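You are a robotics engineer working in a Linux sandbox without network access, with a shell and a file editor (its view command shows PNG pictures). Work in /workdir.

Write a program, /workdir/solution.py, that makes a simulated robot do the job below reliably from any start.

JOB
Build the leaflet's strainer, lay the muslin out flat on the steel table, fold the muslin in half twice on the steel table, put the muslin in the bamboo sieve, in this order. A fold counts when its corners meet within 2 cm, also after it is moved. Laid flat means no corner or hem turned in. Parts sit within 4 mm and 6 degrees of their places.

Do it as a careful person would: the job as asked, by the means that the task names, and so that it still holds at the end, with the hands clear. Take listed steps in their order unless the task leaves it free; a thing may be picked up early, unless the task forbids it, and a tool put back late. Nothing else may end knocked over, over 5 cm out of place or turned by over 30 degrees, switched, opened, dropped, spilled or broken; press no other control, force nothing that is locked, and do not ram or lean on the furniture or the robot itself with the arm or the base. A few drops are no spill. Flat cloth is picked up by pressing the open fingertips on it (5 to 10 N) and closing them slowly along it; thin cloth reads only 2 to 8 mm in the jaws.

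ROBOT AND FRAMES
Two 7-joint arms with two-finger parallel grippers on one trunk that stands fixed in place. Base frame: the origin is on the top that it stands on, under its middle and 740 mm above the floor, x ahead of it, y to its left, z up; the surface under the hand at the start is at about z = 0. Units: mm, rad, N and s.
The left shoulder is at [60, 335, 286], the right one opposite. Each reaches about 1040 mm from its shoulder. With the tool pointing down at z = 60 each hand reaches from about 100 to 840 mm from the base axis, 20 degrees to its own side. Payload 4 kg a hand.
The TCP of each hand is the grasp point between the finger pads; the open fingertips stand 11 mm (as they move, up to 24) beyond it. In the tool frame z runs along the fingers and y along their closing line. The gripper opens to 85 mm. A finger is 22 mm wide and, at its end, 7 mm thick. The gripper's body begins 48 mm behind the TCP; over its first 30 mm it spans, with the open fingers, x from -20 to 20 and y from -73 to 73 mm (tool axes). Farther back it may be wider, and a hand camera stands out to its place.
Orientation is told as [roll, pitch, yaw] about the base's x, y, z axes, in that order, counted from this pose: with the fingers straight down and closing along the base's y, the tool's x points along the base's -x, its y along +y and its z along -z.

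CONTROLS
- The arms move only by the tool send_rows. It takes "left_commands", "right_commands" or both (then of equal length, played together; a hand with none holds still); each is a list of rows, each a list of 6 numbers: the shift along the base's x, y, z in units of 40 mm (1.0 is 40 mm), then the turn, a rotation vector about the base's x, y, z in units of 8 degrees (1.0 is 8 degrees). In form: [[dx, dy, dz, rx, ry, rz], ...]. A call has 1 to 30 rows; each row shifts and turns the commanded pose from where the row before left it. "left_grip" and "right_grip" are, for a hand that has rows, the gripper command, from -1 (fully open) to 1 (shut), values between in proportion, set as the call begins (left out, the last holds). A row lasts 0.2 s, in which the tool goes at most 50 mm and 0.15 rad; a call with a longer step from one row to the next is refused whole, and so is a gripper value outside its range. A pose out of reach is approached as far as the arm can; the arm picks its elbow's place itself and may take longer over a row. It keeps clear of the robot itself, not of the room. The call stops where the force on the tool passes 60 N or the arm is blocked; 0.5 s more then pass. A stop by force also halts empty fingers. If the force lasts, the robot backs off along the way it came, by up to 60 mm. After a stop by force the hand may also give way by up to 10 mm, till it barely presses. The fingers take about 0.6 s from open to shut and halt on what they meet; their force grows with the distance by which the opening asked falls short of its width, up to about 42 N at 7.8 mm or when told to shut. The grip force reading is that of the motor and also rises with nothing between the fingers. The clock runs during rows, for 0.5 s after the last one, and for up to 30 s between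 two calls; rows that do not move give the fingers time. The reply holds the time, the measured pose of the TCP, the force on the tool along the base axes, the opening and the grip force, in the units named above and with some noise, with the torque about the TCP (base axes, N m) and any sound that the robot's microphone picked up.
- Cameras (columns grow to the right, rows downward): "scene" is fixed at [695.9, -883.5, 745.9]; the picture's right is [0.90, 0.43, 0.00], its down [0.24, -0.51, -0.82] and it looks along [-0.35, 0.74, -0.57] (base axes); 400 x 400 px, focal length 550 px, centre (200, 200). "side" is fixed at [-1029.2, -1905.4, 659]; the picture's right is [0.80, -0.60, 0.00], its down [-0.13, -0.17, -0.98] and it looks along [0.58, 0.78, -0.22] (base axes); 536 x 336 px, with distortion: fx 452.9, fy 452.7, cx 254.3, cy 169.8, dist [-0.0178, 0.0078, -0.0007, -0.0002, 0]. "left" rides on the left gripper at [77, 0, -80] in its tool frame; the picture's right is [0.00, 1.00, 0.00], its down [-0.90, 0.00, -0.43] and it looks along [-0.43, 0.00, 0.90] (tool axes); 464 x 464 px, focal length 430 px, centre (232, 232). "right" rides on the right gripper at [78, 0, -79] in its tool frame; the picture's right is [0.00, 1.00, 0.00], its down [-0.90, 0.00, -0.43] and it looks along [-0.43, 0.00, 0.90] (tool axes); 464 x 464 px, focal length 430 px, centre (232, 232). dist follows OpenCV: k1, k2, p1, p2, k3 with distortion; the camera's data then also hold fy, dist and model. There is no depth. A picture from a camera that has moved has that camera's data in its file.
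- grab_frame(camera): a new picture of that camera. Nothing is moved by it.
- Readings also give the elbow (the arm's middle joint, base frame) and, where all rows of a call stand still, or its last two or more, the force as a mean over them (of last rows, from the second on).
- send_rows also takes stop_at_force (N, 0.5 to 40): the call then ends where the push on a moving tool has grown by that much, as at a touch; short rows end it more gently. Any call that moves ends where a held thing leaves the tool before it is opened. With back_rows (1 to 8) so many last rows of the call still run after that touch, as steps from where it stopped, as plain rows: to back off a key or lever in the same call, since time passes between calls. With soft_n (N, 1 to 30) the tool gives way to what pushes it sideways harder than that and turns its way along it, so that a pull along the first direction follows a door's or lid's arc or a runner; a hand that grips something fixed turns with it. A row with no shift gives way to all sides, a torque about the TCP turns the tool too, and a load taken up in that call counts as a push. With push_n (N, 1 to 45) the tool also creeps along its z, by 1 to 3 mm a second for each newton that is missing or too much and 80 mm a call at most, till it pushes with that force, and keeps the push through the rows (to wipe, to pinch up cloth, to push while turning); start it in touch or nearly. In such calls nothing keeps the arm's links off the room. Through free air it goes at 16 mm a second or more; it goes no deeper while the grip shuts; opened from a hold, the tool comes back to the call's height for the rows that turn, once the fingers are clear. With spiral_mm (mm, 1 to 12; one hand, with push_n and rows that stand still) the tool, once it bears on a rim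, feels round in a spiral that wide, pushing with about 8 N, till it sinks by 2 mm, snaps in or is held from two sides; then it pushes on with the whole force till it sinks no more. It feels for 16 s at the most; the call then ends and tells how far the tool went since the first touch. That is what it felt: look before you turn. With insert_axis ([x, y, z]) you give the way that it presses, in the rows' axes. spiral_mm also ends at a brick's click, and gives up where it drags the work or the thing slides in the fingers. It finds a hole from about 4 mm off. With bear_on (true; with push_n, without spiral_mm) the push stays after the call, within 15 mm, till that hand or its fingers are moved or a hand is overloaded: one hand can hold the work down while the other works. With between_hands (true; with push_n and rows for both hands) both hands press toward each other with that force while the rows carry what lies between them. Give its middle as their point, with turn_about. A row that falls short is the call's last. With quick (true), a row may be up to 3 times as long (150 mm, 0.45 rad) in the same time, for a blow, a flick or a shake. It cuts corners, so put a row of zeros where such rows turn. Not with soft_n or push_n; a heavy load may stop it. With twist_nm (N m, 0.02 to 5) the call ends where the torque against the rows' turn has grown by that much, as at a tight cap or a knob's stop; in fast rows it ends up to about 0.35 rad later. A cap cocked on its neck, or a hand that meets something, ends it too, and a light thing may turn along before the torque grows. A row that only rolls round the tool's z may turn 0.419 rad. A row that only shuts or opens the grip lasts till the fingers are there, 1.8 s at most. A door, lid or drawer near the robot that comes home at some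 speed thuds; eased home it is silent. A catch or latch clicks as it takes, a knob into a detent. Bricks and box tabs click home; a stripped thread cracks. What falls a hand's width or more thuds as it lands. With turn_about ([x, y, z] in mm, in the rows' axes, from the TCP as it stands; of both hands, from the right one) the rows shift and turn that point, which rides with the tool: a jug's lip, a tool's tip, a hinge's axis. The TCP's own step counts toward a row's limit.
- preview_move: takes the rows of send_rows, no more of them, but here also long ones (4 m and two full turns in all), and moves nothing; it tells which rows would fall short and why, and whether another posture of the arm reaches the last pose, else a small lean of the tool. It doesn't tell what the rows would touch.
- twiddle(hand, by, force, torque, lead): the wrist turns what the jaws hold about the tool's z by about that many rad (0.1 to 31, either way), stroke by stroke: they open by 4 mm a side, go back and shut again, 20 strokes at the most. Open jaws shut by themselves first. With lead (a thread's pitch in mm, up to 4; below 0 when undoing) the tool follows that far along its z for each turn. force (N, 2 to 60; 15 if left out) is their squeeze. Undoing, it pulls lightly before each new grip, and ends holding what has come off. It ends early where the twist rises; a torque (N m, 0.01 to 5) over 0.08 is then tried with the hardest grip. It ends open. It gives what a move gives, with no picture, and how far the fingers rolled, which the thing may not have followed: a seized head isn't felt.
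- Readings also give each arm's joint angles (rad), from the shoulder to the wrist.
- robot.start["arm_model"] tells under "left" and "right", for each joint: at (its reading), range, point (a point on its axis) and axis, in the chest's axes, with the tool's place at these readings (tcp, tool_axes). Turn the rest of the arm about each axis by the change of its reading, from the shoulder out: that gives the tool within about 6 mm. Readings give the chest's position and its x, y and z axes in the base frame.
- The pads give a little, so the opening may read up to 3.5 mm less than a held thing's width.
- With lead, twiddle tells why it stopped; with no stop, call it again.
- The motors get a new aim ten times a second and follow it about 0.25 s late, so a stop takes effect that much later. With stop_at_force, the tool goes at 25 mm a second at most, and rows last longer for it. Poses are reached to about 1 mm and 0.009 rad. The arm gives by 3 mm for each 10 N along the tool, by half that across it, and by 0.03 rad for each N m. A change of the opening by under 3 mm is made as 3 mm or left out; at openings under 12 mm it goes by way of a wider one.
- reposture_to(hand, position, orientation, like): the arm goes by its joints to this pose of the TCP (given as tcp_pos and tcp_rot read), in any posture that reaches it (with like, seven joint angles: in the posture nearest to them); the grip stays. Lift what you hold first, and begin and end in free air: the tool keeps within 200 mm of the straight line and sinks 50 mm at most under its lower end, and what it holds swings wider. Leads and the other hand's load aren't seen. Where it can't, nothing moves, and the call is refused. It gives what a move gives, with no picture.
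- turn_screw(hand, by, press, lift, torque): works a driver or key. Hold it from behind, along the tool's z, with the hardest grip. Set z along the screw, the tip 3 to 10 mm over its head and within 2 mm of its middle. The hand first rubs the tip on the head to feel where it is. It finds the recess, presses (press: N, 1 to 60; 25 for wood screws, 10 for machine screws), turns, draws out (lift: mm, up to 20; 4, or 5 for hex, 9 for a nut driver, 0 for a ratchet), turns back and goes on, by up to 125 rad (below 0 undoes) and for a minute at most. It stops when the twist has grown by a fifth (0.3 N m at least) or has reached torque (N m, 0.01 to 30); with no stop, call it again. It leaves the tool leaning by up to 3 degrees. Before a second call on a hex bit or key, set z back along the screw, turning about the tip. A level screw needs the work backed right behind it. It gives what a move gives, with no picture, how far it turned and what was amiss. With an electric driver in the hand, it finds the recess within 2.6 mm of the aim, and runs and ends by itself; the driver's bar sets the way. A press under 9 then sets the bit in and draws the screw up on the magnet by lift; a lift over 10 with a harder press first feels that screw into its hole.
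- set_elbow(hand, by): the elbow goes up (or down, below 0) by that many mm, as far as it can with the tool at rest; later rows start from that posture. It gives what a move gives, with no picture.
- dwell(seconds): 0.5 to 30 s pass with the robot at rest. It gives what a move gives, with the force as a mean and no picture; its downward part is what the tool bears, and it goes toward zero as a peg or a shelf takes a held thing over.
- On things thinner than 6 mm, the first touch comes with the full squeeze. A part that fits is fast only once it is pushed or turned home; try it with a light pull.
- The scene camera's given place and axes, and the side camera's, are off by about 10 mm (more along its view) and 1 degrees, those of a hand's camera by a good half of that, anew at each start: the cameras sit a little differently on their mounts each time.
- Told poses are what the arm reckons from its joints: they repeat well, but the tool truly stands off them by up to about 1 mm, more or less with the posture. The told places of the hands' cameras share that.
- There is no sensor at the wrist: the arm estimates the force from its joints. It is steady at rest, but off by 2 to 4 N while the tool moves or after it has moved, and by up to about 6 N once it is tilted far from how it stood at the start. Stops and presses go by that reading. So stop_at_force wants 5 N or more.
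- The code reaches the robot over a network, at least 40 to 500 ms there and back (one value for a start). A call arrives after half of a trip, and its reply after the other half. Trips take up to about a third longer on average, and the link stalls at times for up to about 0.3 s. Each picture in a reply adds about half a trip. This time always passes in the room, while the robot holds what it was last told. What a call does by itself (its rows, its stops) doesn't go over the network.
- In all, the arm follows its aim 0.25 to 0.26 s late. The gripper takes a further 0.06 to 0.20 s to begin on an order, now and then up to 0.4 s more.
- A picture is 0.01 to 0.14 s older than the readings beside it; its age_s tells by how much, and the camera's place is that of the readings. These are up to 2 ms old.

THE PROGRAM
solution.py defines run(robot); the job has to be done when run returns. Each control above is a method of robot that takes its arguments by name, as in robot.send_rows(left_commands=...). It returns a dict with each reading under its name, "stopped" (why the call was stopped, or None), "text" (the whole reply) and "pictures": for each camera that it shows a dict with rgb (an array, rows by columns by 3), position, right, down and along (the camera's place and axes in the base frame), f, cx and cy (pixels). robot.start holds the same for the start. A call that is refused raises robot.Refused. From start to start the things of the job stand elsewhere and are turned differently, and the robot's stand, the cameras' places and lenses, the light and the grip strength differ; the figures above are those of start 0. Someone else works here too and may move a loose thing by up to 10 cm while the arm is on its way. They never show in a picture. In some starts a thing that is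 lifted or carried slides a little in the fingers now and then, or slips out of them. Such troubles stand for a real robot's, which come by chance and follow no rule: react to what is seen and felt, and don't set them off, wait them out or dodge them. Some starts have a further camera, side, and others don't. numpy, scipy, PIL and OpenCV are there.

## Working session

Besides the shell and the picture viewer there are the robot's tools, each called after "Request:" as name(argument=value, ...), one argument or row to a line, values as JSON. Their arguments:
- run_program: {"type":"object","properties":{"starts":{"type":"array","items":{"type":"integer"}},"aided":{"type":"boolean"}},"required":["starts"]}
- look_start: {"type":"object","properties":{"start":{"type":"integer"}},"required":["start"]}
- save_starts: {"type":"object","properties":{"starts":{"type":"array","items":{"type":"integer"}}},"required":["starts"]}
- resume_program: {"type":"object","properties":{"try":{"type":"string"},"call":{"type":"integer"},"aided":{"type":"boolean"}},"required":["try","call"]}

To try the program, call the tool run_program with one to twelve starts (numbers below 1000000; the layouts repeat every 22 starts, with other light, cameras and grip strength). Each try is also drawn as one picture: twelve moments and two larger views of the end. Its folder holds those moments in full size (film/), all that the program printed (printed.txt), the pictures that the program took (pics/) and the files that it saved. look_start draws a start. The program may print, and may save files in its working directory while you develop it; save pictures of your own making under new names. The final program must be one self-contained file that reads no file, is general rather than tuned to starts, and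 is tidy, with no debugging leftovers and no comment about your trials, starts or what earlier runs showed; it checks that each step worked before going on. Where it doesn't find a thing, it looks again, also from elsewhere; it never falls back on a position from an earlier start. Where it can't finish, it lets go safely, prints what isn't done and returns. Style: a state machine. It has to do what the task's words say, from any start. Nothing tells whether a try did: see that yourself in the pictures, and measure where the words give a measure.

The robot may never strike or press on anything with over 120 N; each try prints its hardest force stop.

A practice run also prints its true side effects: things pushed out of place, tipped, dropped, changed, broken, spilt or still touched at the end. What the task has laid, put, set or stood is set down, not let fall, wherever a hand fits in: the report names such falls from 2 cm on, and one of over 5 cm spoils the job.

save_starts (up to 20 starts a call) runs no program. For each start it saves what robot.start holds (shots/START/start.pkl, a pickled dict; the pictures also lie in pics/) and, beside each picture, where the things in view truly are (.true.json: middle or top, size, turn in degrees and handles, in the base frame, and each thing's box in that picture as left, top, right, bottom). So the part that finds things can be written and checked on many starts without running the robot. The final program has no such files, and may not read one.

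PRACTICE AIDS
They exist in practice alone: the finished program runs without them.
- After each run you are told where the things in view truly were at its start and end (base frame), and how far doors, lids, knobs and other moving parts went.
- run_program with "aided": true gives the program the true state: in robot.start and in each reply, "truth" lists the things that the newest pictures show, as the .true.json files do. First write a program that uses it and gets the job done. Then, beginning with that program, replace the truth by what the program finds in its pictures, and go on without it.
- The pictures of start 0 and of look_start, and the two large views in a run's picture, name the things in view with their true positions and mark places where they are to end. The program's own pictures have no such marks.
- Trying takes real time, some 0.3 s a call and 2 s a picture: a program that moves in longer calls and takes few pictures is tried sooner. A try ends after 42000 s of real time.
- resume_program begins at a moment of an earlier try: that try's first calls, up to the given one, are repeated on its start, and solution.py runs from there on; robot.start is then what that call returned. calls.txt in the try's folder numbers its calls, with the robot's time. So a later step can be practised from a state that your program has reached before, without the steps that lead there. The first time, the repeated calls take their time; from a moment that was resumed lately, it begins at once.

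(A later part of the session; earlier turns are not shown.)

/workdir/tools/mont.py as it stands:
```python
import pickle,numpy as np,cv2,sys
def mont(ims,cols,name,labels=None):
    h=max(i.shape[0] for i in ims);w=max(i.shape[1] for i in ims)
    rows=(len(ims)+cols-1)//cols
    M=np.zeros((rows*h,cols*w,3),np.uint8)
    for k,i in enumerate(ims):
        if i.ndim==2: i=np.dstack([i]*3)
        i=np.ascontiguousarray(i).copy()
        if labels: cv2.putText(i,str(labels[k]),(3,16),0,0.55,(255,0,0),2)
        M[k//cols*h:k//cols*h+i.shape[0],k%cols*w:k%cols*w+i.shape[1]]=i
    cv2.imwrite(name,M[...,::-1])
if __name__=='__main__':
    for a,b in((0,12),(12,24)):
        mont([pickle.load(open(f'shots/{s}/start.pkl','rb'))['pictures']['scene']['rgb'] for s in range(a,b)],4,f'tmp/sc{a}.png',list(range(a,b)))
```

```bash
cd /workdir && cat src/50_strainer.py; cat tools/fs.py tools/l.sh tools/mk.sh
```

```text
# ---------------------------------------------------------------- the strainer

# Where the leaflet puts the parts, in the pan's frame.
SEATS = {BATTEN: (pose(0, -55, 66), pose(0, 55, 66)), SIEVE: (pose(0, 0, 83),)}
GRIPPED_WIDTH = {"batten": (12, 22), "sieve": (4.5, 11)}
BATTEN_LIES = ((BATTEN, 0), (BATTEN_OVERTURNED, 0), (BATTEN_ON_ITS_SIDE, 0), (BATTEN_ON_ITS_SIDE, 180), (BATTEN_ASLANT, 0))
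PART_OPENING = 32
TOPPLING_LEAN = 46
# Views of the table (x, y, yaw, tilt), for the left and the right camera together.
LOOKOUTS = (((510, 290, 150, 0), (400, -280, 240, 10)), ((240, 270, 150, 25), (330, -20, 270, 10)))
MORE_LOOKOUTS = (((560, 200, 210, 0), (200, -250, 210, 30)), ((220, 60, 180, 25), (530, -400, 180, 0)))


def lookout(x, y, yaw, tilt):
    return eye_pose((x, y, 0), 540, yaw, tilt)


def holds_of(shape):
    """The ways to grip a part, as the hand's pose in its frame."""
    for flip, pitch in itertools.product((0, 180), (0, 10, -10, 20, -20, 28, -28)):
        tips = 24 * np.cos(np.radians(pitch)) + 11 * abs(np.sin(np.radians(pitch)))
        if shape is BATTEN:
            yield from (pose(x, 0, tips + 3, flip, pitch) for x in (0, 20, -20, 40, -40))
        else:
            yield from (pose(*103.5 * direction(wall), tips + 11, wall + 90 + flip, pitch) for wall in range(0, 360, 90))


def balls_of(thing, holder):
    """Balls along a part's lower edges, in the frame of the hand that holds it."""
    x, y, _ = thing.shape.size / 2 - 8
    points = [(a, b, 12) for a in np.linspace(-x, x, 7) for b in np.linspace(-y, y, int(y / 30) + 2)]
    return np.column_stack([to_local(holder, to_base(thing.pose, points)), np.full(len(points), 12)])


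class Strainer:
    """Finds the pan, the battens and the sieve, and puts them together."""

    def __init__(self, arms, room):
        self.arms, self.room = arms, room
        self.pan = self.leaflet = None
        self.parts = {BATTEN: [], SIEVE: []}

    def sweep(self, lookouts):
        return [view for pair in lookouts
                for view in self.arms.look_from({hand: lookout(*where) for hand, where in zip(HANDS, pair)})]

    def survey(self):
        """Learns how the cameras sit, from the pan and the sieve, and where the leaflet and the table's edges are."""
        arms = self.arms
        for hand, where in zip(HANDS, LOOKOUTS[0]):
            arms.mounts[hand][:] = 0
            arms.reposture(hand, lookout(*where))
        views = self.sweep(LOOKOUTS)
        marks = candidates(SIEVE, views, count=1) + candidates(PAN, views, count=1)
        if len(marks) < 2:
            raise Setback("the pan or the sieve is not in view")
        for turn, distance in ((-80, 340), (0, 440), (80, 340)):
            views += arms.look_from({
                hand: arms.viewpoint(hand, at_height(mark.pose, mark.shape.size[2]), distance,
                                     180 + SIDE[hand] * turn + np.arange(-30, 31, 15), (0, 12, 25, 35))
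                for hand, mark in zip(HANDS, marks)})
        fit(marks, views, (26, 20, 14, 7, 4, 3), MOUNT_PLAY)
        if min(mark.match for mark in marks) < 0.7:
            raise Setback("the pictures of the pan and the sieve do not agree")
        self.pan = marks[1]
        arms.casts = {hand: np.median([view.cast for view in views if view.hand == hand], axis=0) for hand in HANDS}
        self.leaflet = find_leaflet(views) or find_leaflet(views + self.sweep(MORE_LOOKOUTS))
        if self.leaflet is None:
            raise Setback("the leaflet is not in view")
        for view in views:
            view.hide(self.leaflet.solids(8)[0])
        table = find_table(views)
        if table is None:
            raise Setback("the steel table is not in view")
        self.room.wall, self.room.right_edge, self.room.left_edge = table
        self.room.things = [self.leaflet, self.pan]

    def inspect_pan(self):
        """Measures the pan and whatever lies on it."""
        self.arms.park("left")
        top = at_height(self.pan.pose, 75)
        views = [self.arms.look_at("right", top - [0, 45, 0], 370, [270], [tilt]) for tilt in (0, 52)]
        for view in views:
            view.mount = view.mount.copy()
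        for shape in (SIEVE, BATTEN):
            found = find(shape, views, SEATS[shape][0][2], ANYHOW)
            self.parts[shape] = [part for part in found if part.pose[2] > 40 and length(part.pose[:2] - top[:2]) < 110]
            if self.parts[SIEVE]:
                break
        pan, uppermost = Thing(PAN, self.pan.pose.copy()), self.parts[SIEVE] or self.parts[BATTEN]
        fit([pan], [view.without(uppermost) for view in views], (9, 5, 3), AIM_PLAY)
        for part in uppermost:
            fit([part], views, (6, 4, 3))
        note('panfit', pan.pose, pan.seen, pan.match)
        if pan.match < 0.55 or length(pan.pose - self.pan.pose) > 12:
            self.pan = (candidates(PAN, self.sweep(LOOKOUTS), count=1) or [self.pan])[0]
            raise Setback("the pan is not where it was")
        self.pan = pan
        self.update_room()

    def find_loose_parts(self):
        """Looks over the table for the parts that are not on the pan."""
        views, loose = [], {}
        for lookouts in (LOOKOUTS, MORE_LOOKOUTS):
            for view in self.sweep(lookouts):
                for solid in (self.leaflet.solids(8)[0], self.pan.solids(18)[0]):
                    view.hide(solid)
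                views.append(view)
            loose = {shape: find(shape, views)[:len(seats) - len(self.parts[shape])] for shape, seats in SEATS.items()}
            if all(len(self.parts[shape] + loose[shape]) == len(seats) for shape, seats in SEATS.items()):
                break
        for shape in SEATS:
            self.parts[shape] += loose[shape]
        self.update_room()

    def update_room(self):
        self.room.things = [self.leaflet, self.pan] + self.parts[BATTEN] + self.parts[SIEVE]

    def sits(self, part, seat):
        off = part.pose - placed(self.pan.pose, seat)
        return length(off[:2]) < 3 and abs(off[2]) < 3.5 and abs(wrap(off[3], part.shape.period)) < 3

    def free_seats(self, shape):
        return [seat for seat in SEATS[shape] if not any(self.sits(part, seat) for part in self.parts[shape])]

    def plan(self, part, seat, hands=HANDS):
        """The easiest way to bring the part to its seat: the cost, the hand, its hold and the seat, turned to suit."""
        def cost(hand, p, ignore):
            tight = max(0, 8 - self.room.clearance(hand_balls(p, PART_OPENING), ignore))
            return max(strain(hand, p), strain(hand, p + pose(z=max(40, 140 - p[2])))) ** 3 + tight / 8

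        plans = []
        for hand, hold in itertools.product(hands, holds_of(part.shape)):
            pick = unwound(hand, placed(part.pose, hold))
            awkward = cost(hand, pick, [part]) + abs(hold[4]) / 200 + abs(hold[0]) / 150 * (part.shape is BATTEN)
            for turned in (seat - pose(yaw=hold[3]), seat - pose(yaw=hold[3] + 180)):
                put = unwound(hand, placed(placed(self.pan.pose, turned), hold))
                plans.append((awkward + cost(hand, put, [part, self.pan] + self.parts[BATTEN]) + abs(put[3] - pick[3]) / 900,
                              hand, hold, turned))
        return min(plans, key=lambda plan: plan[0])

    def add(self, shape):
        """Puts one more part of this shape in its place."""
        self.find_loose_parts()
        seats = self.free_seats(shape)
        parts = [part for part in self.parts[shape] if not any(self.sits(part, seat) for seat in SEATS[shape])]
        if not parts:
            raise Setback(f"no loose {shape.name} is in view")
        pairings = [[(part, self.plan(part, seat)) for part, seat in zip(parts, order)] for order in itertools.permutations(seats)]
        pairing = min(pairings, key=lambda pairs: sum(plan[0] for _, plan in pairs))
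        part, (_, hand, hold, seat) = min(pairing, key=lambda pair: pair[0].pose[0] - 10 * pair[0].pose[2])
        self.arms.park(OTHER[hand])
        self.examine(hand, part)
        if part.shape is not shape:
            return self.tip_over(part)
        if shape is BATTEN and self.room.clearance(hand_balls(placed(part.pose, hold), PART_OPENING), [part, self.pan]) < 1:
            return self.drag_clear(hand, part)
        grasp = self.pick(hand, part, hold)
        try:
            self.seat(hand, part, grasp, seat)
        except Slipped:
            raise
        except Setback:
            self.put_back(hand, part, grasp)
            raise

    def examine(self, hand, part):
        """Measures a part from close by and, for a batten, tells from aside which way up it lies."""
        lies = BATTEN_LIES if part.shape is BATTEN else [(part.shape, 0)]
        guesses, matches = [Thing(shape, part.pose + pose(yaw=turn)) for shape, turn in lies], 0
        views = [self.arms.look_at(hand, part.pose[:3], 330, part.pose[YAW] + np.array([60, 90, 120, 240, 270, 300]), tilts)
                 for tilts in [(45, 35)] * (part.shape is BATTEN) + [(0, 12, 25)]]
        for chosen in (views[:1], views[-1:], views, views[-1:]):
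            for guess in guesses:
                fit([guess], chosen)
            matches += len(chosen) * np.array([guess.match for guess in guesses])
        note('examine', matches * 100, true('batten'))
        best = guesses[matches.argmax()]
        part.shape, part.pose = best.shape, best.pose
        if best.match < 0.5:
            raise Setback(f"the {part.shape.name} is not where it was")

    def drag_clear(self, hand, batten):
        """Slides a batten away from what lies too close beside it for the fingers."""
        side = max((1, -1), key=lambda side: self.room.distances(to_base(batten.pose, [[0, 30 * side, 12]]), [batten])[0])
        presses = [unwound(hand, holding(placed(placed(batten.pose, pose(z=17, roll=-15 * side)), pose(yaw=flip))))
                   for flip in (0, 180)]
        self.arms.drag(hand, min(presses, key=lambda p: strain(hand, p)), 30 * side * across(direction(batten.pose[YAW])))

    def plan_tipping(self, batten):
        """The easiest way to stand a batten on its edge in a free place: the hand, its hold and its leaning pose."""
        room, (_, bar, (_, top)) = self.room, batten.shape.boxes[0]
        edge, footprint = pose(0, -batten.shape.size[1] / 2), between(np.array([-150, -12, 12]), [135, -12, 12], 19)
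        places = Grid((room.wall - 380, room.left_edge - 310), (room.wall - 50, room.left_edge - 50), 40).points
        plans = []
        for place, yaw in itertools.product(places.reshape(-1, 2), range(0, 360, 30)):
            points = to_base(pose(*place, 0, yaw), footprint)
            if min(room.distances(points, [batten]).min(), room.left_edge - points[:, 1].max()) > 40:
                for hand, flip in itertools.product(HANDS, (0, 180)):
                    hold = pose(0, np.mean(bar), top + 15, flip)
                    grasp = unwound(hand, placed(batten.pose, hold))
                    leaning = unwound(hand, placed(pose(*place, 0, yaw, 0, TOPPLING_LEAN), seen_from(edge, hold)))
                    cost = awkwardness(room, {hand: leaning}, [batten]) + strain(hand, grasp) ** 4
                    plans.append((cost + length(leaning - grasp) / 900, hand, hold, leaning))
        if not plans:
            raise Setback("there is no room for setting a batten upright")
        note('tip over', min(plans, key=lambda plan: plan[0]))
        return min(plans, key=lambda plan: plan[0])[1:]

    def tip_over(self, batten):
        """Gives a batten a quarter turn towards upright: leans it past its balance and lets it topple."""
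        arms, (hand, hold, leaning) = self.arms, self.plan_tipping(batten)
        arms.park(OTHER[hand])
        grasp = self.pick(hand, batten, hold)
        self.carry(hand, batten, grasp, leaning + pose(z=110))
        arms.move({hand: leaning + pose(z=12)}, step=25)
        arms.move({hand: leaning}, step=3, stop_at_force=8)
        arms.grip([hand], arms.opening(hand) + 7, rest=1)
        arms.move({hand: [placed(arms.pose(hand), pose(z=back)) for back in (5, 10, 15, 20)]})
        arms.shift([hand], (0, 0, 100), step=25)

    def pick(self, hand, part, hold):
        arms = self.arms
        grasp = unwound(hand, placed(part.pose, hold))
        arms.travel({hand: grasp + pose(z=75)}, PART_OPENING)
        close_up = Thing(part.shape, part.pose.copy(), pose(4, 4, 0.01, 2, 0.01, 0.01))
        fit([close_up], [arms.look(hand)], (6, 4, 3))
        note('close up', close_up.seen, close_up.match)
        if close_up.match < 0.4 or length(close_up.pose - part.pose) > 10:
            raise Setback(f"the {part.shape.name} is not where it was")
        arms.move({hand: grasp + pose(z=40)}, rest=0)
        if arms.move({hand: grasp}, step=5, stop_at_force=12):
            raise Setback(f"the fingers met something above the {part.shape.name}")
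        arms.grip([hand], 0, rest=1)
        self.check_grip(hand, part)
        return grasp

    def check_grip(self, hand, part):
        low, high = GRIPPED_WIDTH[part.shape.name]
        if not low < self.arms.opening(hand) < high:
            raise Slipped(f"the {part.shape.name} is not between the fingers")

    def carry(self, hand, part, grasp, goal):
        arms = self.arms
        up = arms.pose(hand)
        up[2] = max(goal[2], up[2] + 30)
        arms.move({hand: up}, step=35)
        arms.move(arms.route({hand: goal}, load=balls_of(part, grasp), ignore=[part]), step=35, rest=2)
        self.check_grip(hand, part)
        arms.check_arrival({hand: goal})

    def measure_held(self, hand, part, grasp):
        """Looks with the other camera where the held part and the pan under it are."""
        arms, watcher = self.arms, OTHER[hand]
        expected = placed(arms.pose(hand), seen_from(grasp, part.pose))
        view = arms.look_at(watcher, at_height(expected, 110), 420, [180 + 90 * SIDE[watcher]], [45])
        arms.park(watcher)
        along = direction(arms.pose(hand)[3])
        slides = [(other.pose - expected)[:2] @ along for other in candidates(part.shape, [view], expected[2])]
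        play = pose(*(0.1 + 20 * np.abs(along)), 3, 0.05, 5, 5 if part.shape is SIEVE else 0.01)
        guesses = [Thing(part.shape, expected + pose(*slide * along), play)
                   for slide in [0] + slides if abs(slide) < 110]
        for guess in guesses:
            fit([guess], [view], (16, 10, 5, 3))
        held = max(guesses, key=lambda guess: guess.match)
        for solid in held.solids():
            view.hide(solid)
        pan = Thing(PAN, self.pan.pose.copy(), pose(3, 4, 0.01, 0.05, 0.01, 0.01))
        fit([pan], [view], (6, 4, 3))
        pan.pose[1:] = self.pan.pose[1:]
        note('held', [(g.pose, round(g.match, 2)) for g in guesses], 'expected', expected, 'pan', pan.pose[:2], pan.match, true('sieve'))
        if pan.match < 0.35 or held.match < 0.45:
            raise Setback(f"the pan or the held {part.shape.name} is not where it was")
        return held, pan

    def seat(self, hand, part, grasp, seat):
        """Lowers the part into its seat, and feels for the notches if it stops short of them."""
        arms = self.arms
        hover = placed(placed(self.pan.pose, seat), seen_from(part.pose, grasp)) + pose(z=50)
        self.carry(hand, part, grasp, unwound(hand, hover))
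        held, pan = self.measure_held(hand, part, grasp)
        goal = placed(placed(pan.pose, seat), seen_from(held.pose, arms.pose(hand)))
        goal[3] = arms.pose(hand)[3] + wrap(goal[3] - arms.pose(hand)[3])
        for above in (22, 14):
            arms.move({hand: goal + pose(z=above)}, step=15)
        arms.check_arrival({hand: goal + pose(z=above)})
        touched = arms.move({hand: goal - pose(z=2)}, step=3, stop_at_force=8)
        note('touched', hand, goal, touched, arms.pose(hand) - goal, arms.force(hand), true('sieve'))
        if part.shape is BATTEN and arms.pose(hand)[2] > goal[2] + 3:
            arms.shift([hand], (0, 0, 0), push_n=8, spiral_mm=4, insert_axis=[0, 0, -1])
            note('spiral', arms.pose(hand) - goal, true('sieve'))
        self.let_go(hand)

    def put_back(self, hand, part, grasp):
        self.arms.park(OTHER[hand])
        self.carry(hand, part, grasp, grasp + pose(z=110))
        self.arms.move({hand: grasp + pose(z=20)})
        self.arms.move({hand: grasp}, step=4, stop_at_force=9)
        self.let_go(hand)

    def let_go(self, hand):
        self.arms.grip([hand], PART_OPENING, rest=1)
        self.arms.shift([hand], (0, 0, 70), step=25)
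# fold summary of a run
import sys,glob,re
for d in sorted(glob.glob(f'/workdir/runs/{sys.argv[1]}*')):
    L=open(d+'/log.txt').read().split('\n'); s='== '+d[-11:]
    for l in L:
        n=l[1:].split(' ')[0]; b=re.sub(r'\s+',' ',l.split('] ',1)[-1])
        if b.startswith('VAR'): s+=' '+re.sub("[{}':,]",'',b[4:])
        elif b.startswith('STATE') and b[6:] in ('TURN_OVER','FOLD','STOW'): print(s); s=f' {n} '+b[6:8]
        elif b.startswith('STATE') and b[6:] in ('SPREAD','SMOOTH','SHIFT'): s+=' '+b[6:8]
        elif b.startswith('FOLD'): s+=b[5]
        elif b.startswith('rel') and b[4] not in (sys.argv[2] if len(sys.argv)>2 else ''): s+=' |'+b[4:].replace(') ',')')
        elif b.startswith('pinched'): s+=' w'+b[9:-1].replace(' ','')
        elif b.startswith('UNREA'): s+=' sX'
        elif b.startswith('LOOK'):
            m=re.findall(r'\[([^\[\]]*)\]',b); t=[int(x) for x in m[-1].split(',')] if ',' in m[-1] else []
            s+=f' L{b.split()[2]}'+(str([x for x in t if x<200]).replace(' ','') if float(b.split()[2])<.56 and ' FO' in s else '')
        elif b.startswith('END'): s+=' END '+re.findall(r'\[([^\[\]]*)\]',b)[-1].replace(' ','')
        elif b.startswith('SETBACK') and 'pan is' not in b: s+=' !'+b[-22:]
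    print(s)
#!/bin/bash
d=$(ls -d /workdir/runs/* | tail -1); [ -n "$1" ] && d=$(ls -d /workdir/runs/$1*); echo $d
sed -E 's/ t[0-9]+ r[0-9]+\]/]/; s/\[\(\[\[.*\]\], /(/' $d/log.txt | grep -v "PAIR\|STATE\|hems\|\] up \|\] j " | cut -c1-200
#!/bin/bash
cd /workdir; cat src/[1-7]*.py src/shim.py "$@" > solution.py; python3 -c "import solution"
```

```bash
cd /workdir && python3 tools/fs.py 051 m
```

```text
== 51_start104 on 1 hem 0 f1 0 f2 1 !s now the measured one !s now the measured one L0.21 SP w2.8,2.4 L0.73 SP w2.0,2.0 L0.88 SM L0.96
 266 FO0 |b l1(-6,16,7)r2(-9,12,1) w1.5,2.0 |j l1(-1,2,6)r2(0,13,-8) |u l0(27,12,5)l1(25,14,4)r2(19,13,14)r3(27,8,19) L0.48[3,10]
 293 FO1 |b l2(-10,8,14)l3(-6,16,19) w2.0,4.8 |j l2(-1,3,23)l3(-1,6,11) |u l0(7,29,1)l1(12,28,1)l2(39,23,9)l3(21,4,15) L0.24[5,26,29,29,32,34]
 322 ST |b w2.4,2.8 |j END 11,28,28,35,54,59
== 51_start108 on 1 hem 180 f1 1 f2 0 L0.23 SP w3.2,8.0 L0.81 SP w1.9,1.9 L0.92 SM L0.94 SM L0.94
 184 TU |b r0(-13,15,3)l3(-7,16,1) w1.9,1.9 |j r0(2,2,-7)l3(-2,11,-4) |u r0(-17,9,2)l3(5,3,9) L0.87 SM L0.96 SM L0.97
 238 FO0 |b r1(-3,12,23)l2(-10,11,8) w1.9,6.4 |j r1(2,4,21)l2(-3,7,6) |u r0(17,12,6)r1(23,14,3)l2(43,10,14)l3(43,16,17) L0.48[7,7]
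 265 FO1 |b r0(-7,15,6)r1(-9,21,3) w2.9,3.2 |j r0(-0,12,-6)r1(1,19,2) |u r0(26,13,19)r1(34,17,14)r2(16,16,1)r3(22,14,3) L0.25[6,10,16,17,21,22]
 292 ST |b w3.5,3.5 |j END 6,13,15,17,21,22
== 51_start109 on 1 hem 0 f1 0 f2 1 L0.23 SP w1.6,2.4 L0.72 SP w3.2,2.7 L0.38 SP w2.4,1.9 L0.69 SP w1.9,1.6 L0.93 SM L0.93
 194 TU |b r2(-12,16,8)l3(-9,17,8) w1.9,6.8 |j r2(-1,14,5)l3(-2,5,14) |u r2(17,15,12)l3(19,13,13) L0.87 SM L0.95 SM L0.94 SM L0.95
 270 FO0 |b l3(-4,10,10)r2(-6,22,1) w1.6,1.9 |j l3(-0,11,6)r2(-0,20,-10) |u l0(33,13,8)l3(21,12,7)r1(21,20,1)r2(9,18,16)
== 51_start110 on 1 hem 0 f1 1 f2 0 L0.22 SP w2.4,2.4 L0.4 SP w2.0,4.8 L0.53 SP w2.0,1.6 L0.9 SM L0.93 SM L0.42 SP w1.6,2.4 L0.4 SP w2.8,2.4 L0.43 SP w3.2,3.2 L0.39 SP w3.2,2.8 L0.41 SP w7.6,4.0
== 51_start111 on 1 hem 180 f1 1 f2 0 !s now the measured one L0.19 SP w1.9,1.9 L0.61 SP w1.9,2.5 L0.94 SM L0.95 SM L0.68 SP w1.6,1.9 L0.92 SM L0.93
 261 TU |b l0(-11,13,1)r3(-9,5,1) w1.9,1.9 |j l0(-1,5,9)r3(-8,14,-10) |u l0(29,14,11)r3(8,28,18) L0.94 SM L0.96
 310 FO0 |b l1(0,8,18)r2(-8,13,9) w1.9,1.9 |j l1(-0,-8,14)r2(-3,10,5) |u l0(26,7,8)l1(23,1,6)r2(37,14,9)r3(40,12,1) L0.48[7,9]
 340 FO1 |b l0(-6,18,8)l1(0,15,6) w2.5,3.1 |j l0(-1,8,3)l1(-0,9,-9) |u l0(8,4,28)l1(8,7,19)l2(24,20,5)l3(21,23,1)
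== 51_start112 on 1 hem 0 f1 0 f2 1 L0.22 SP w2.4,1.6 L0.84
 132 TU |b l1(-6,18,9)r2(-9,22,1) w2.0,2.0 |j l1(-1,6,5)r2(-0,22,-2) |u l1(25,16,1)r2(14,22,11) L0.96
 151 FO0 |b r2(-7,20,11)l1(-6,5,1) w2.0,2.4 |j r2(-4,21,5)l1(1,1,-5) |u r2(37,20,7)r3(17,14,2)l0(10,12,1)l1(13,-3,11) L0.5[18,21]
 178 FO1 |b r2(-14,10,7)r3(-7,-9,2) w2.0,2.4 |j r2(-4,14,5)r3(-3,-15,-4) |u r0(10,7,1)r1(-6,0,4)r2(12,19,24)r3(-12,-14,8) L0.24[16,18,26,30,33,44]
 206 ST |b w8.4,4.8 |j END 8,23,25,31,36,40
== 51_start113 on 1 hem 0 f1 0 f2 1 !thing above the batten !ell short of its place !ell short of its place !ell short of its place !ell short of its place !ell short of its place !ell short of its place !ell short of its place !ell short of its place !ell short of its place !ell short of its place !ell short of its place !ell short of its place !ell short of its place !ell short of its place
== 51_start114 on 1 hem 180 f1 1 f2 0 !ot between the fingers !s now the measured one L0.25 SP w2.4,1.6 L0.65 SP w1.6,2.4 L0.89 SP w1.9,1.6 L0.96 SM L0.95 SM L0.94
 234 TU |b l3(-7,20,1)r2(-12,19,1) w1.9,1.6 |j l3(-1,17,1)r2(-9,9,-11) |u l3(6,18,12)r2(-6,17,12) L0.9 SM L0.95
 285 FO0 |b l0(-7,19,8)r1(-1,14,19) w1.6,1.6 |j l0(-0,17,4)r1(0,0,16) |u l0(40,22,10)l3(43,24,12)r1(24,9,2)r2(22,17,1) L0.49[4,8]
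 312 FO1 |b l1(-6,20,2)l2(-13,18,1) w2.4,3.2 |j l1(-0,17,2)l2(0,12,5) |u l0(16,15,5)l1(22,18,16)l2(21,14,13)l3(19,21,7) L0.24[5,6,9,10,10,13]
 340 ST |b w2.7,2.7 |j END 9,11,14,15,17,17
== 51_start115 on 1 hem 0 f1 0 f2 1 !s now the measured one !s now the measured one L0.23 SP w1.9,1.6 L0.63
 204 TU |b r1(38,-5,1)l2(39,6,1) w1.9,1.9 |j r1(8,10,-42)l2(4,18,-31) |u r1(-27,15,10)l2(-33,22,1) L0.79 SM L0.84 SM L0.84 SM L0.84
 304 TU |b l3(-11,21,1)r2(-2,-25,2) w1.6,2.7 |j l3(-4,16,-16)r2(-5,-21,2) |u l3(30,25,6)r2(24,-20,10) L0.82 SM L0.84 SM L0.84 SM L0.84
 404 TU |b l1(20,15,3)r2(29,24,5) w2.4,2.7 |j l1(-0,16,-5)r2(-8,25,-26) |u l1(3,15,3)r2(-16,28,4)
== 51_start116 on 1 hem 180 f1 1 f2 0 !ot between the fingers !s now the measured one !s now the measured one L0.21 SP w1.5,2.0 L0.55 SP w2.0,3.5 L0.95 SM L0.98 SM L0.97
 262 TU |b l3(12,-3,1)r2(-11,17,2) w2.0,2.0 |j l3(1,-7,-6)r2(-5,13,-5) |u l3(12,-8,7)r2(27,22,12) L0.98 SM L0.97
 306 FO0 |b l0(-7,16,1)r1(0,7,21) w2.0,2.0 |j l0(-1,14,-2)r1(0,-1,17) |u l0(1,19,15)l3(22,13,15)r1(24,-8,7)r2(22,12,7) L0.47[20,23]
 333 FO1 |b r1(13,22,7)r2(-7,20,7) w2.5,2.8 |j r1(-1,15,2)r2(-3,11,-2) |u r0(20,-12,2)r1(16,16,16)r2(17,19,21)r3(10,18,14) L0.23[6,7,10,32,34,36]
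 362 ST |b w2.5,2.8 |j END 14,21,27,27,34,35
== 51_start117 on 1 hem 0 f1 0 f2 1 L0.27 SP w2.4,2.0 L0.78 SP w1.5,2.4 L0.96 SM L0.97 SM L0.96
 177 FO0 |b l2(-5,15,1)r3(-9,17,9) w2.0,2.0 |j l2(-0,17,-6)r3(0,16,3) |u l1(21,8,19)l2(4,18,16)r0(37,16,5)r3(7,11,18) L0.49[20,33]
 204 FO1 |b l0(-11,20,5)l3(-3,-9,18) w2.0,9.2 |j l0(-3,7,9)l3(-3,-8,12) |u l0(17,5,20)l1(13,19,13)l2(26,4,13)l3(32,-9,4) L0.25[11,16,17,20,26,35]
 232 ST |b w2.4,2.4 |j END 3,23,23,31,50,50
== 051_start99 on 1 hem 0 f1 0 f2 1 L0.22 SP w2.8,2.4 L0.56 SP w2.4,1.6 L0.82 SP w2.0,2.0 L0.92 SM L0.92
 194 TU |b r3(-12,18,1)l0(-8,18,3) w2.0,2.0 |j r3(-4,10,-15)l0(0,17,4) |u r3(6,4,18)l0(19,25,13) L0.95 SM L0.96 SM L0.91 SM L0.94 SM L0.95 SM
```

```bash
cd /workdir && cat tools/ort.py tools/pk.py tools/zoom.py tools/st.py tmp/r.py; ls runs | tail -14; cat shots/0/*.true.json 2>/dev/null | head -0; ls shots/0 shots/0/pics
```

```text
# ort.py COLS HALF CELL run:lookindex ...
exec(open('/workdir/tools/lib.py').read())
ims=[];lab=[]
for a in sys.argv[4:]:
    d,j=a.split(':'); d=glob.glob(f'/workdir/runs/{d}')[0]; room=room_of(d)
    l=[l for l in open(d+'/log.txt') if ' LOOK ' in l][int(j)]; n=int(l[1:].split()[0]); k=int(l.split('LOOK ')[1].split()[0])
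    VS=[loadc(x,room) for x in [x for x in sorted(glob.glob(d+'/p*.pkl')) if int(x.split('/p')[-1][:-4])<=n][-k:]]
    o=find_cloth(VS,room); ims.append(ortho(VS,o,half=float(sys.argv[2]),cell=float(sys.argv[3]))); lab.append(d[-8:]+':'+str(n))
mont(ims,int(sys.argv[1]),'/workdir/tmp/v.png',lab)
import sys,pickle,cv2,numpy as np,glob,os
sys.path.insert(0,'tools')
from mont import mont
cols=int(sys.argv[1]); sc=float(sys.argv[2]); names=sys.argv[3:]
ims=[]
for n in names:
    r=pickle.load(open(n,'rb'))
    cam,p=list(r['pictures'].items())[0]
    im=cv2.resize(p['rgb'],None,fx=sc,fy=sc,interpolation=cv2.INTER_CUBIC if sc>1 else cv2.INTER_AREA)
    for t in r.get('truth') or []:
        for i,c in enumerate(t.get('own_corners',[])):
            d=np.array(c)-p['position']; z=d@p['along']
            if z>0: cv2.circle(im,(int(sc*(p['cx']+p['f']*(d@p['right'])/z)),int(sc*(p['cy']+p['f']*(d@p['down'])/z))),4,[(255,0,0),(0,200,0),(0,0,255),(255,0,255)][i],1)
    if cam in('left','right'): im=im[::-1,::-1]
    ims.append(im)
mont(ims,cols,'tmp/v.png',[n.split('/')[-2][-7:]+' '+os.path.basename(n)[:-4] for n in names])
# zoom.py COLS run:call:corner ...  (both views before that call, around the true corner)
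exec(open('/workdir/tools/lib.py').read())
ims=[];lab=[]
for a in sys.argv[2:]:
    d,n,k=a.split(':')
    for f in [f for f in sorted(glob.glob(f'runs/{d}/p*.pkl')) if int(f.split('/p')[-1][:-4])<=int(n)][-2:]:
        v=loadp(f); c=np.array(tr(v,'muslin')[0]['own_corners'][int(k)]); G=Grid(tuple(c[:2]-55),tuple(c[:2]+55),0.4)
        im=np.clip(sample(v.balanced,v.project(at_height(G.points,2))),0,255); im=np.clip((im-im.mean())*1.8+150,0,255).astype(np.uint8)[::-1,::-1]; ims.append(im); lab.append(a[9:]+' z%d'%c[2])
mont(ims,int(sys.argv[1]),'tmp/v.png',lab)
# writes tmp/st.py: restore(robot) for the given run dirs (picked by the true leaflet + mounts are per start, so key on joint/time)
import sys,pickle,numpy as np,re
out={}
for d in sys.argv[1:]:
    d,call=d.split(':')
    st=pickle.load(open(f'runs/{d}/state.pk','rb'))
    t=float([l for l in open(f'runs/{d}/calls.txt') if l.startswith(call+' ')][0].split()[1])
    cv=lambda v:{k:cv(x) for k,x in v.items()} if isinstance(v,dict) else np.array(v).tolist()
    out[t]=cv(st)
open('tmp/st.py','w').write(f'STATES={out!r}\n'+'''
def restore(robot):
    st=STATES[min(STATES,key=lambda t:abs(t-robot.r.start.get('t',robot.start['t']-1)))]
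    pickle.dump(st,open('state.pk','wb'))
    job=Job(robot); room,arms,S=job.room,job.arms,job.strainer; room.wall,room.right_edge,room.left_edge=st['table']
    room.things=[Thing(s,np.array(st[s.name])) for s in (LEAFLET,PAN,SIEVE)]
    arms.mounts={h:np.array(m) for h,m in st['mounts'].items()}; arms.casts={h:np.array(m) for h,m in st.get('casts',{}).items()}
    arms.last_yaw={h:unwound(h,arms.pose(h))[3] for h in HANDS}
    S.leaflet,S.pan=room.things[:2]; S.parts[SIEVE]=room.things[2:]; job.muslin=Muslin(arms,room)
    job.states[State.SURVEY]=(lambda:State.ASSESS,None,1)
    return job
''')
def run(robot):
  try:
    job=restore(Spy(robot)); M=job.muslin; A=job.arms; M.look()
    C=np.array(true('muslin')[0][0])[:,:2]; front=unit(C[1]+C[2]-C[0]-C[3])
    M.midfold(front,1,40,34); M.look()
    M.midfold(np.zeros(2),1,24,44); M.look()
    M.way=-M.way; M.stow(job.strainer.parts[SIEVE][0]); M.lies_in(job.strainer.parts[SIEVE][0])
  except Exception as e: note(traceback.format_exc()); print('EXC',e)
049_start99
050_start103
051_start104
051_start108
051_start109
051_start110
051_start111
051_start112
051_start113
051_start114
051_start115
051_start116
051_start117
051_start99
shots/0:
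pics
start.pkl

shots/0/pics:
000_left.json
000_left.png
000_left.true.json
000_right.json
000_right.png
000_right.true.json
000_scene.json
000_scene.png
000_scene.true.json
000_side.json
000_side.png
000_side.true.json
```

```bash
cd /workdir && python3 tools/ort.py 5 230 1.5 051_start108:0 051_start108:1 051_start108:2 051_start108:3 051_start108:7 051_start114:0 051_start114:1 051_start114:2 051_start114:3 051_start114:7 051_start116:0 051_start116:1 051_start116:2 051_start116:3 051_start116:6 051_start110:0 051_start110:1 051_start110:2 051_start110:4 051_start110:5; cat shots/0/pics/000_left.true.json | head -c 2500
```

```text
{"time_s": 0.0, "things": [{"name": "sieve batten", "centre": [520.0, 203.0, 13.0], "size": [267.0, 24.0, 26.0], "yaw": -94.0, "tilt": 0, "foot_top_z": [0.0, 26.0], "box": [149, 184, 451, 238]}, {"name": "sieve batten", "centre": [342.0, 234.0, 13.0], "size": [267.0, 24.0, 26.0], "yaw": -103.0, "tilt": 0, "foot_top_z": [0.0, 26.0], "box": [355, 0, 464, 30]}, {"name": "bamboo sieve", "centre": [162.0, 147.0, 21.0], "size": [216.0, 216.0, 42.0], "yaw": 3.0, "tilt": 0, "foot_top_z": [0.0, 42.0]}, {"name": "muslin", "centre": [270.0, -79.0, 14.0], "corners": [[156.0, -57.0, 5.0], [182.0, -171.0, 1.0], [385.0, -82.0, 1.0], [322.0, -3.0, 20.0]], "top_z": 55.0, "own_corners": [[385.0, -82.0, 1.0], [323.0, -18.0, 2.0], [193.0, -106.0, 1.0], [182.0, -171.0, 1.0]], "lies_open": 0.24}, {"name": "steel table", "top": [320.0, -54.0, 0.0], "size": [899.0, 810.0], "yaw": 90.0}, {"name": "bamboo sieve", "top": [162.0, 147.0, 4.0], "size": [198.0, 198.0], "yaw": -177.0}, {"name": "light switch rocker", "centre": [734.0, 150.0, 453.0], "handles": [[735.0, 150.0, 433.0]], "moves": "turns", "axis": [0.0, -1.0, 0.0], "pivot": [736.0, 150.0, 453.0], "now": 7.0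, "shut_open": [-7.0, 7.0]}, {"name": "strainer leaflet", "centre": [612.0, -175.0, 133.0], "size": [420.0, 193.0, 265.0], "yaw": -95.0, "tilt": 0, "foot_top_z": [0.0, 265.0], "box": [0, 213, 131, 464]}, {"name": "blue syrup pan", "centre": [340.0, -370.0, 38.0], "size": [240.0, 190.0, 75.0], "yaw": 0.0, "tilt": 0, "foot_top_z": [0.0, 75.0]}]}
```

View /workdir/tmp/v.png

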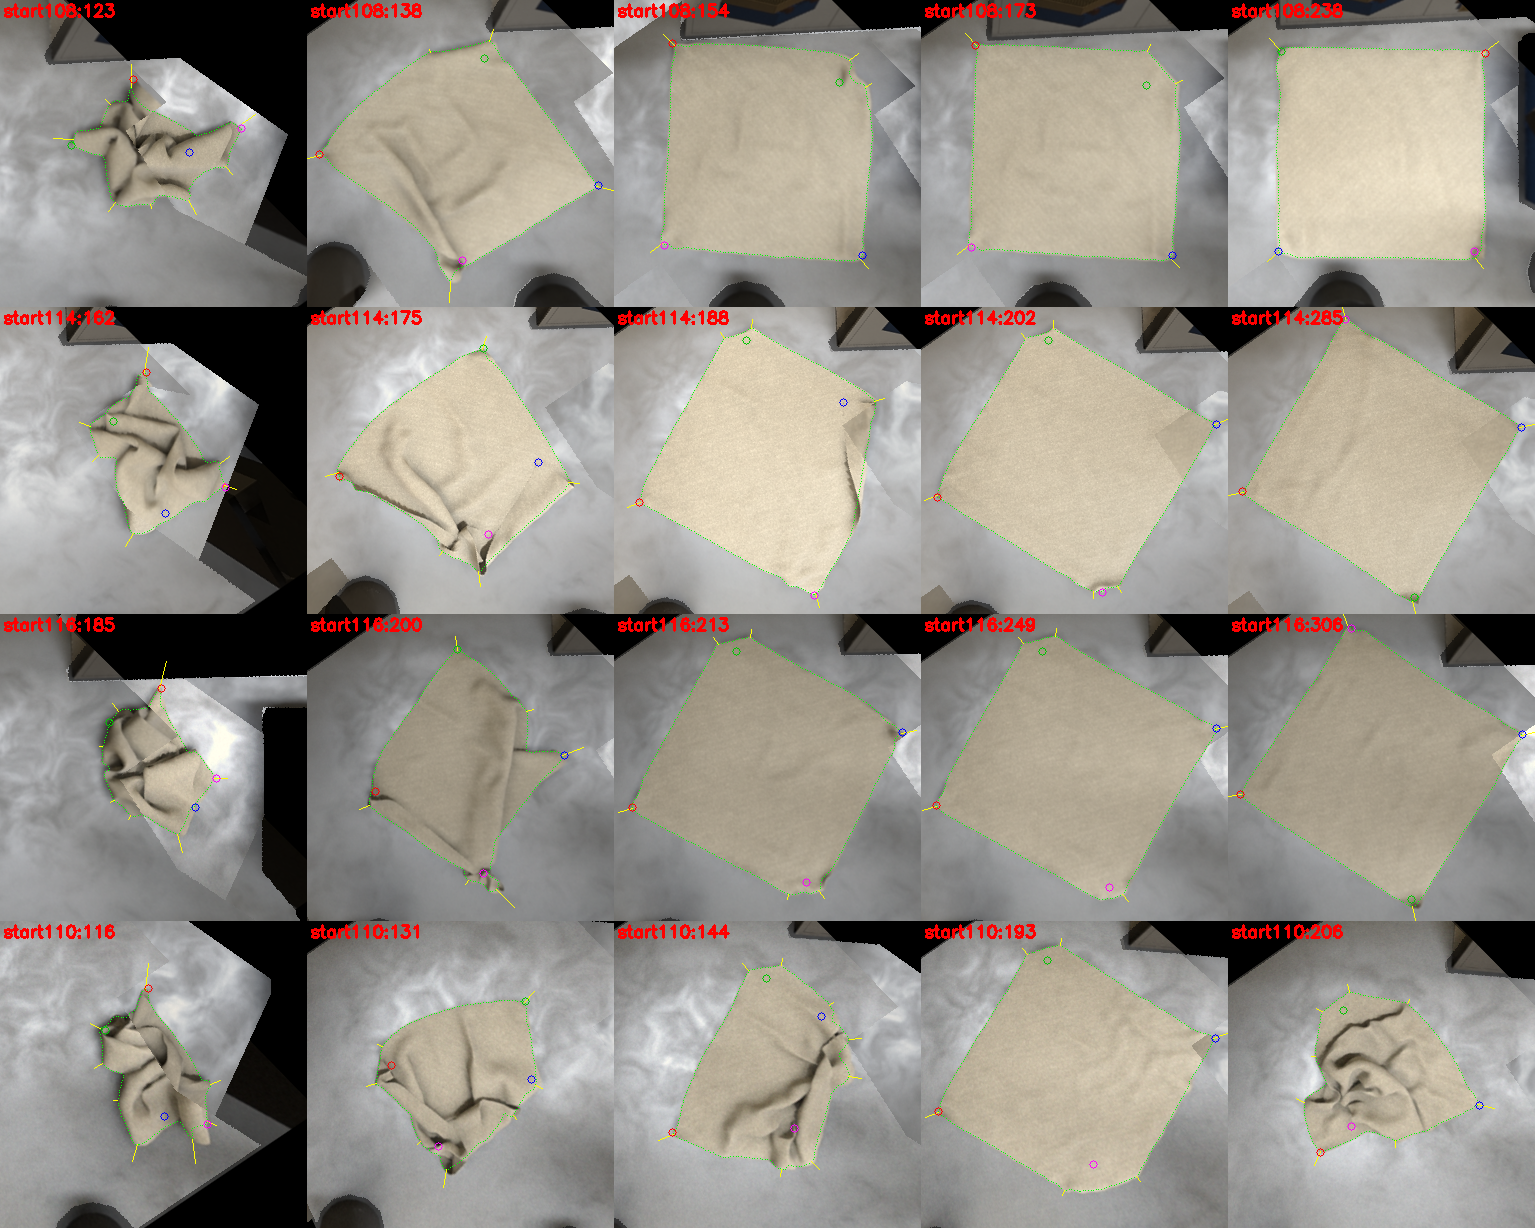

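```bash
cd /workdir && ls runs/051_start114/ | tail -45 | tr '\n' ' '; tools/l.sh 051_start114 | tail -32; python3 tools/pk.py 4 0.85 $(ls runs/051_start114/p*.pkl | awk -F'/p' '$2+0>=286 && $2+0<=338' | sed -n '1,2p;5,6p;9,14p;17,18p;21,24p')
```

```text
p248.pkl p249.pkl p253.pkl p254.pkl p284.pkl p285.pkl p287.pkl p288.pkl p293.pkl p294.pkl p296.pkl p297.pkl p299.pkl p300.pkl p302.pkl p303.pkl p307.pkl p308.pkl p311.pkl p312.pkl p314.pkl p315.pkl p320.pkl p321.pkl p323.pkl p324.pkl p326.pkl p327.pkl p329.pkl p330.pkl p334.pkl p335.pkl p339.pkl p340.pkl p343.pkl p345.pkl p347.pkl p348.pkl p353.pkl p354.pkl p363.pkl pics printed.txt solution.py state.pk [249] rel u l3(6,18,12) r2(-6,17,12)
[252]    ! reposture_to []
[254] LOOK 2 0.9 [310.4 288.3 309.3 290.8] [ 3.8  4.7  6.4 15.9] [341.8 190.1] (13.0, 0.91, [249, 266, 293, 302, 382, 404])]
[254] PASS 0
[258] stroke None right [334.3  31.1  25.1  70.7   0.   12. ] [-0.3 -0.7  3.   0.4 -0.1 -0.3] [ 0.3  1.4 -0.1] [-2.8  1.4 20.8]
[264] stroke None left [474.4 274.9  24.   58.9   0.    0. ] [-0.1  0.2  2.4 -0.   0.   0.4] [-1.9 -2.2  1. ] [-1.5 -2.8 19. ]
[270] stroke None left [360.5 343.5  24.  238.9   0.    0. ] [ 1.4  1.3  2.6 -0.1 -0.2 -0. ] [ 0.6 -0.1  1.2] [-1.  -1.5 18.8]
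[275] stroke None left [225.7  98.2  24.  238.7   0.    0. ] [-0.1  1.4  2.8 -0.2  0.2 -0.1] [-0.8  0.   0.8] [-3.5 -2.6 21.8]
[281] stroke None right [190.1 192.   24.  327.8   0.    0. ] [-0.   0.4  2.5  0.1 -0.3  0.3] [-0.3  1.  -0.6] [-0.7  0.3 19.5]
[285] LOOK 2 0.95 [310.6 309.1 302.5 305.8] [2.6 4.1 0.9 1.8] [352.5 185.7] (19.0, 0.95, [301, 302, 303, 310, 430, 430])]
[285] FLAT 0
[285] FOLD 0 [(3.31), (4.29), (inf), (0.07)] [([237.4, -12. ,   2. ]), ([237.4,  -6. ,   2. ])] [([238.9,   0. , -20. ]), ([238.9,  -6. , -20. ])]
[288] rel b l0(-7,19,8) r1(-1,14,19)
[291] pinched [1.6, 1.6]
[294] rel j l0(-0,17,4) r1(0,0,16)
[308] rel u l0(40,22,10) l3(43,24,12) r1(24,9,2) r2(22,17,1)
[312] LOOK 2 0.49 [310.6 156.  318.  154. ] [2.2 3.2 4.4 1.7] [424.1 145.1] (13.0, 0.5, [4, 8, 302, 304, 309, 311])]
[312] FLAT 1
[312] FOLD 1 [(inf), (3.49)] [([326.6, -24. ,   3. ]), ([146.6,   0. ,  -3. ])] [([335.8, -18. ,   4. ]), ([143.8,   6. ,  26. ])]
[315] rel b l1(-6,20,2) l2(-13,18,1)
[318] pinched [2.4, 3.2]
[321] rel j l1(-0,17,2) l2(0,12,5)
[335] rel u l0(16,15,5) l1(22,18,16) l2(21,14,13) l3(19,21,7)
[340] LOOK 2 0.24 [159.  152.6 151.7 152.2] [1.9 3.  4.5 2.5] [467.9 203.2] (20.0, 0.25, [5, 6, 9, 10, 10, 13])]
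[340] FLAT 2
[345] panfit [ 340.4 -320.3    0.     0.5    0.     0. ] 0.35 1.0
[345] STOW 1.5
[348] rel b
[351] pinched [2.7, 2.7]
[354] rel j
[362]    ! reposture_to []
[363] END 1.0 0.0 (118.0, 0.25, [9, 11, 14, 15, 17, 17])]
```

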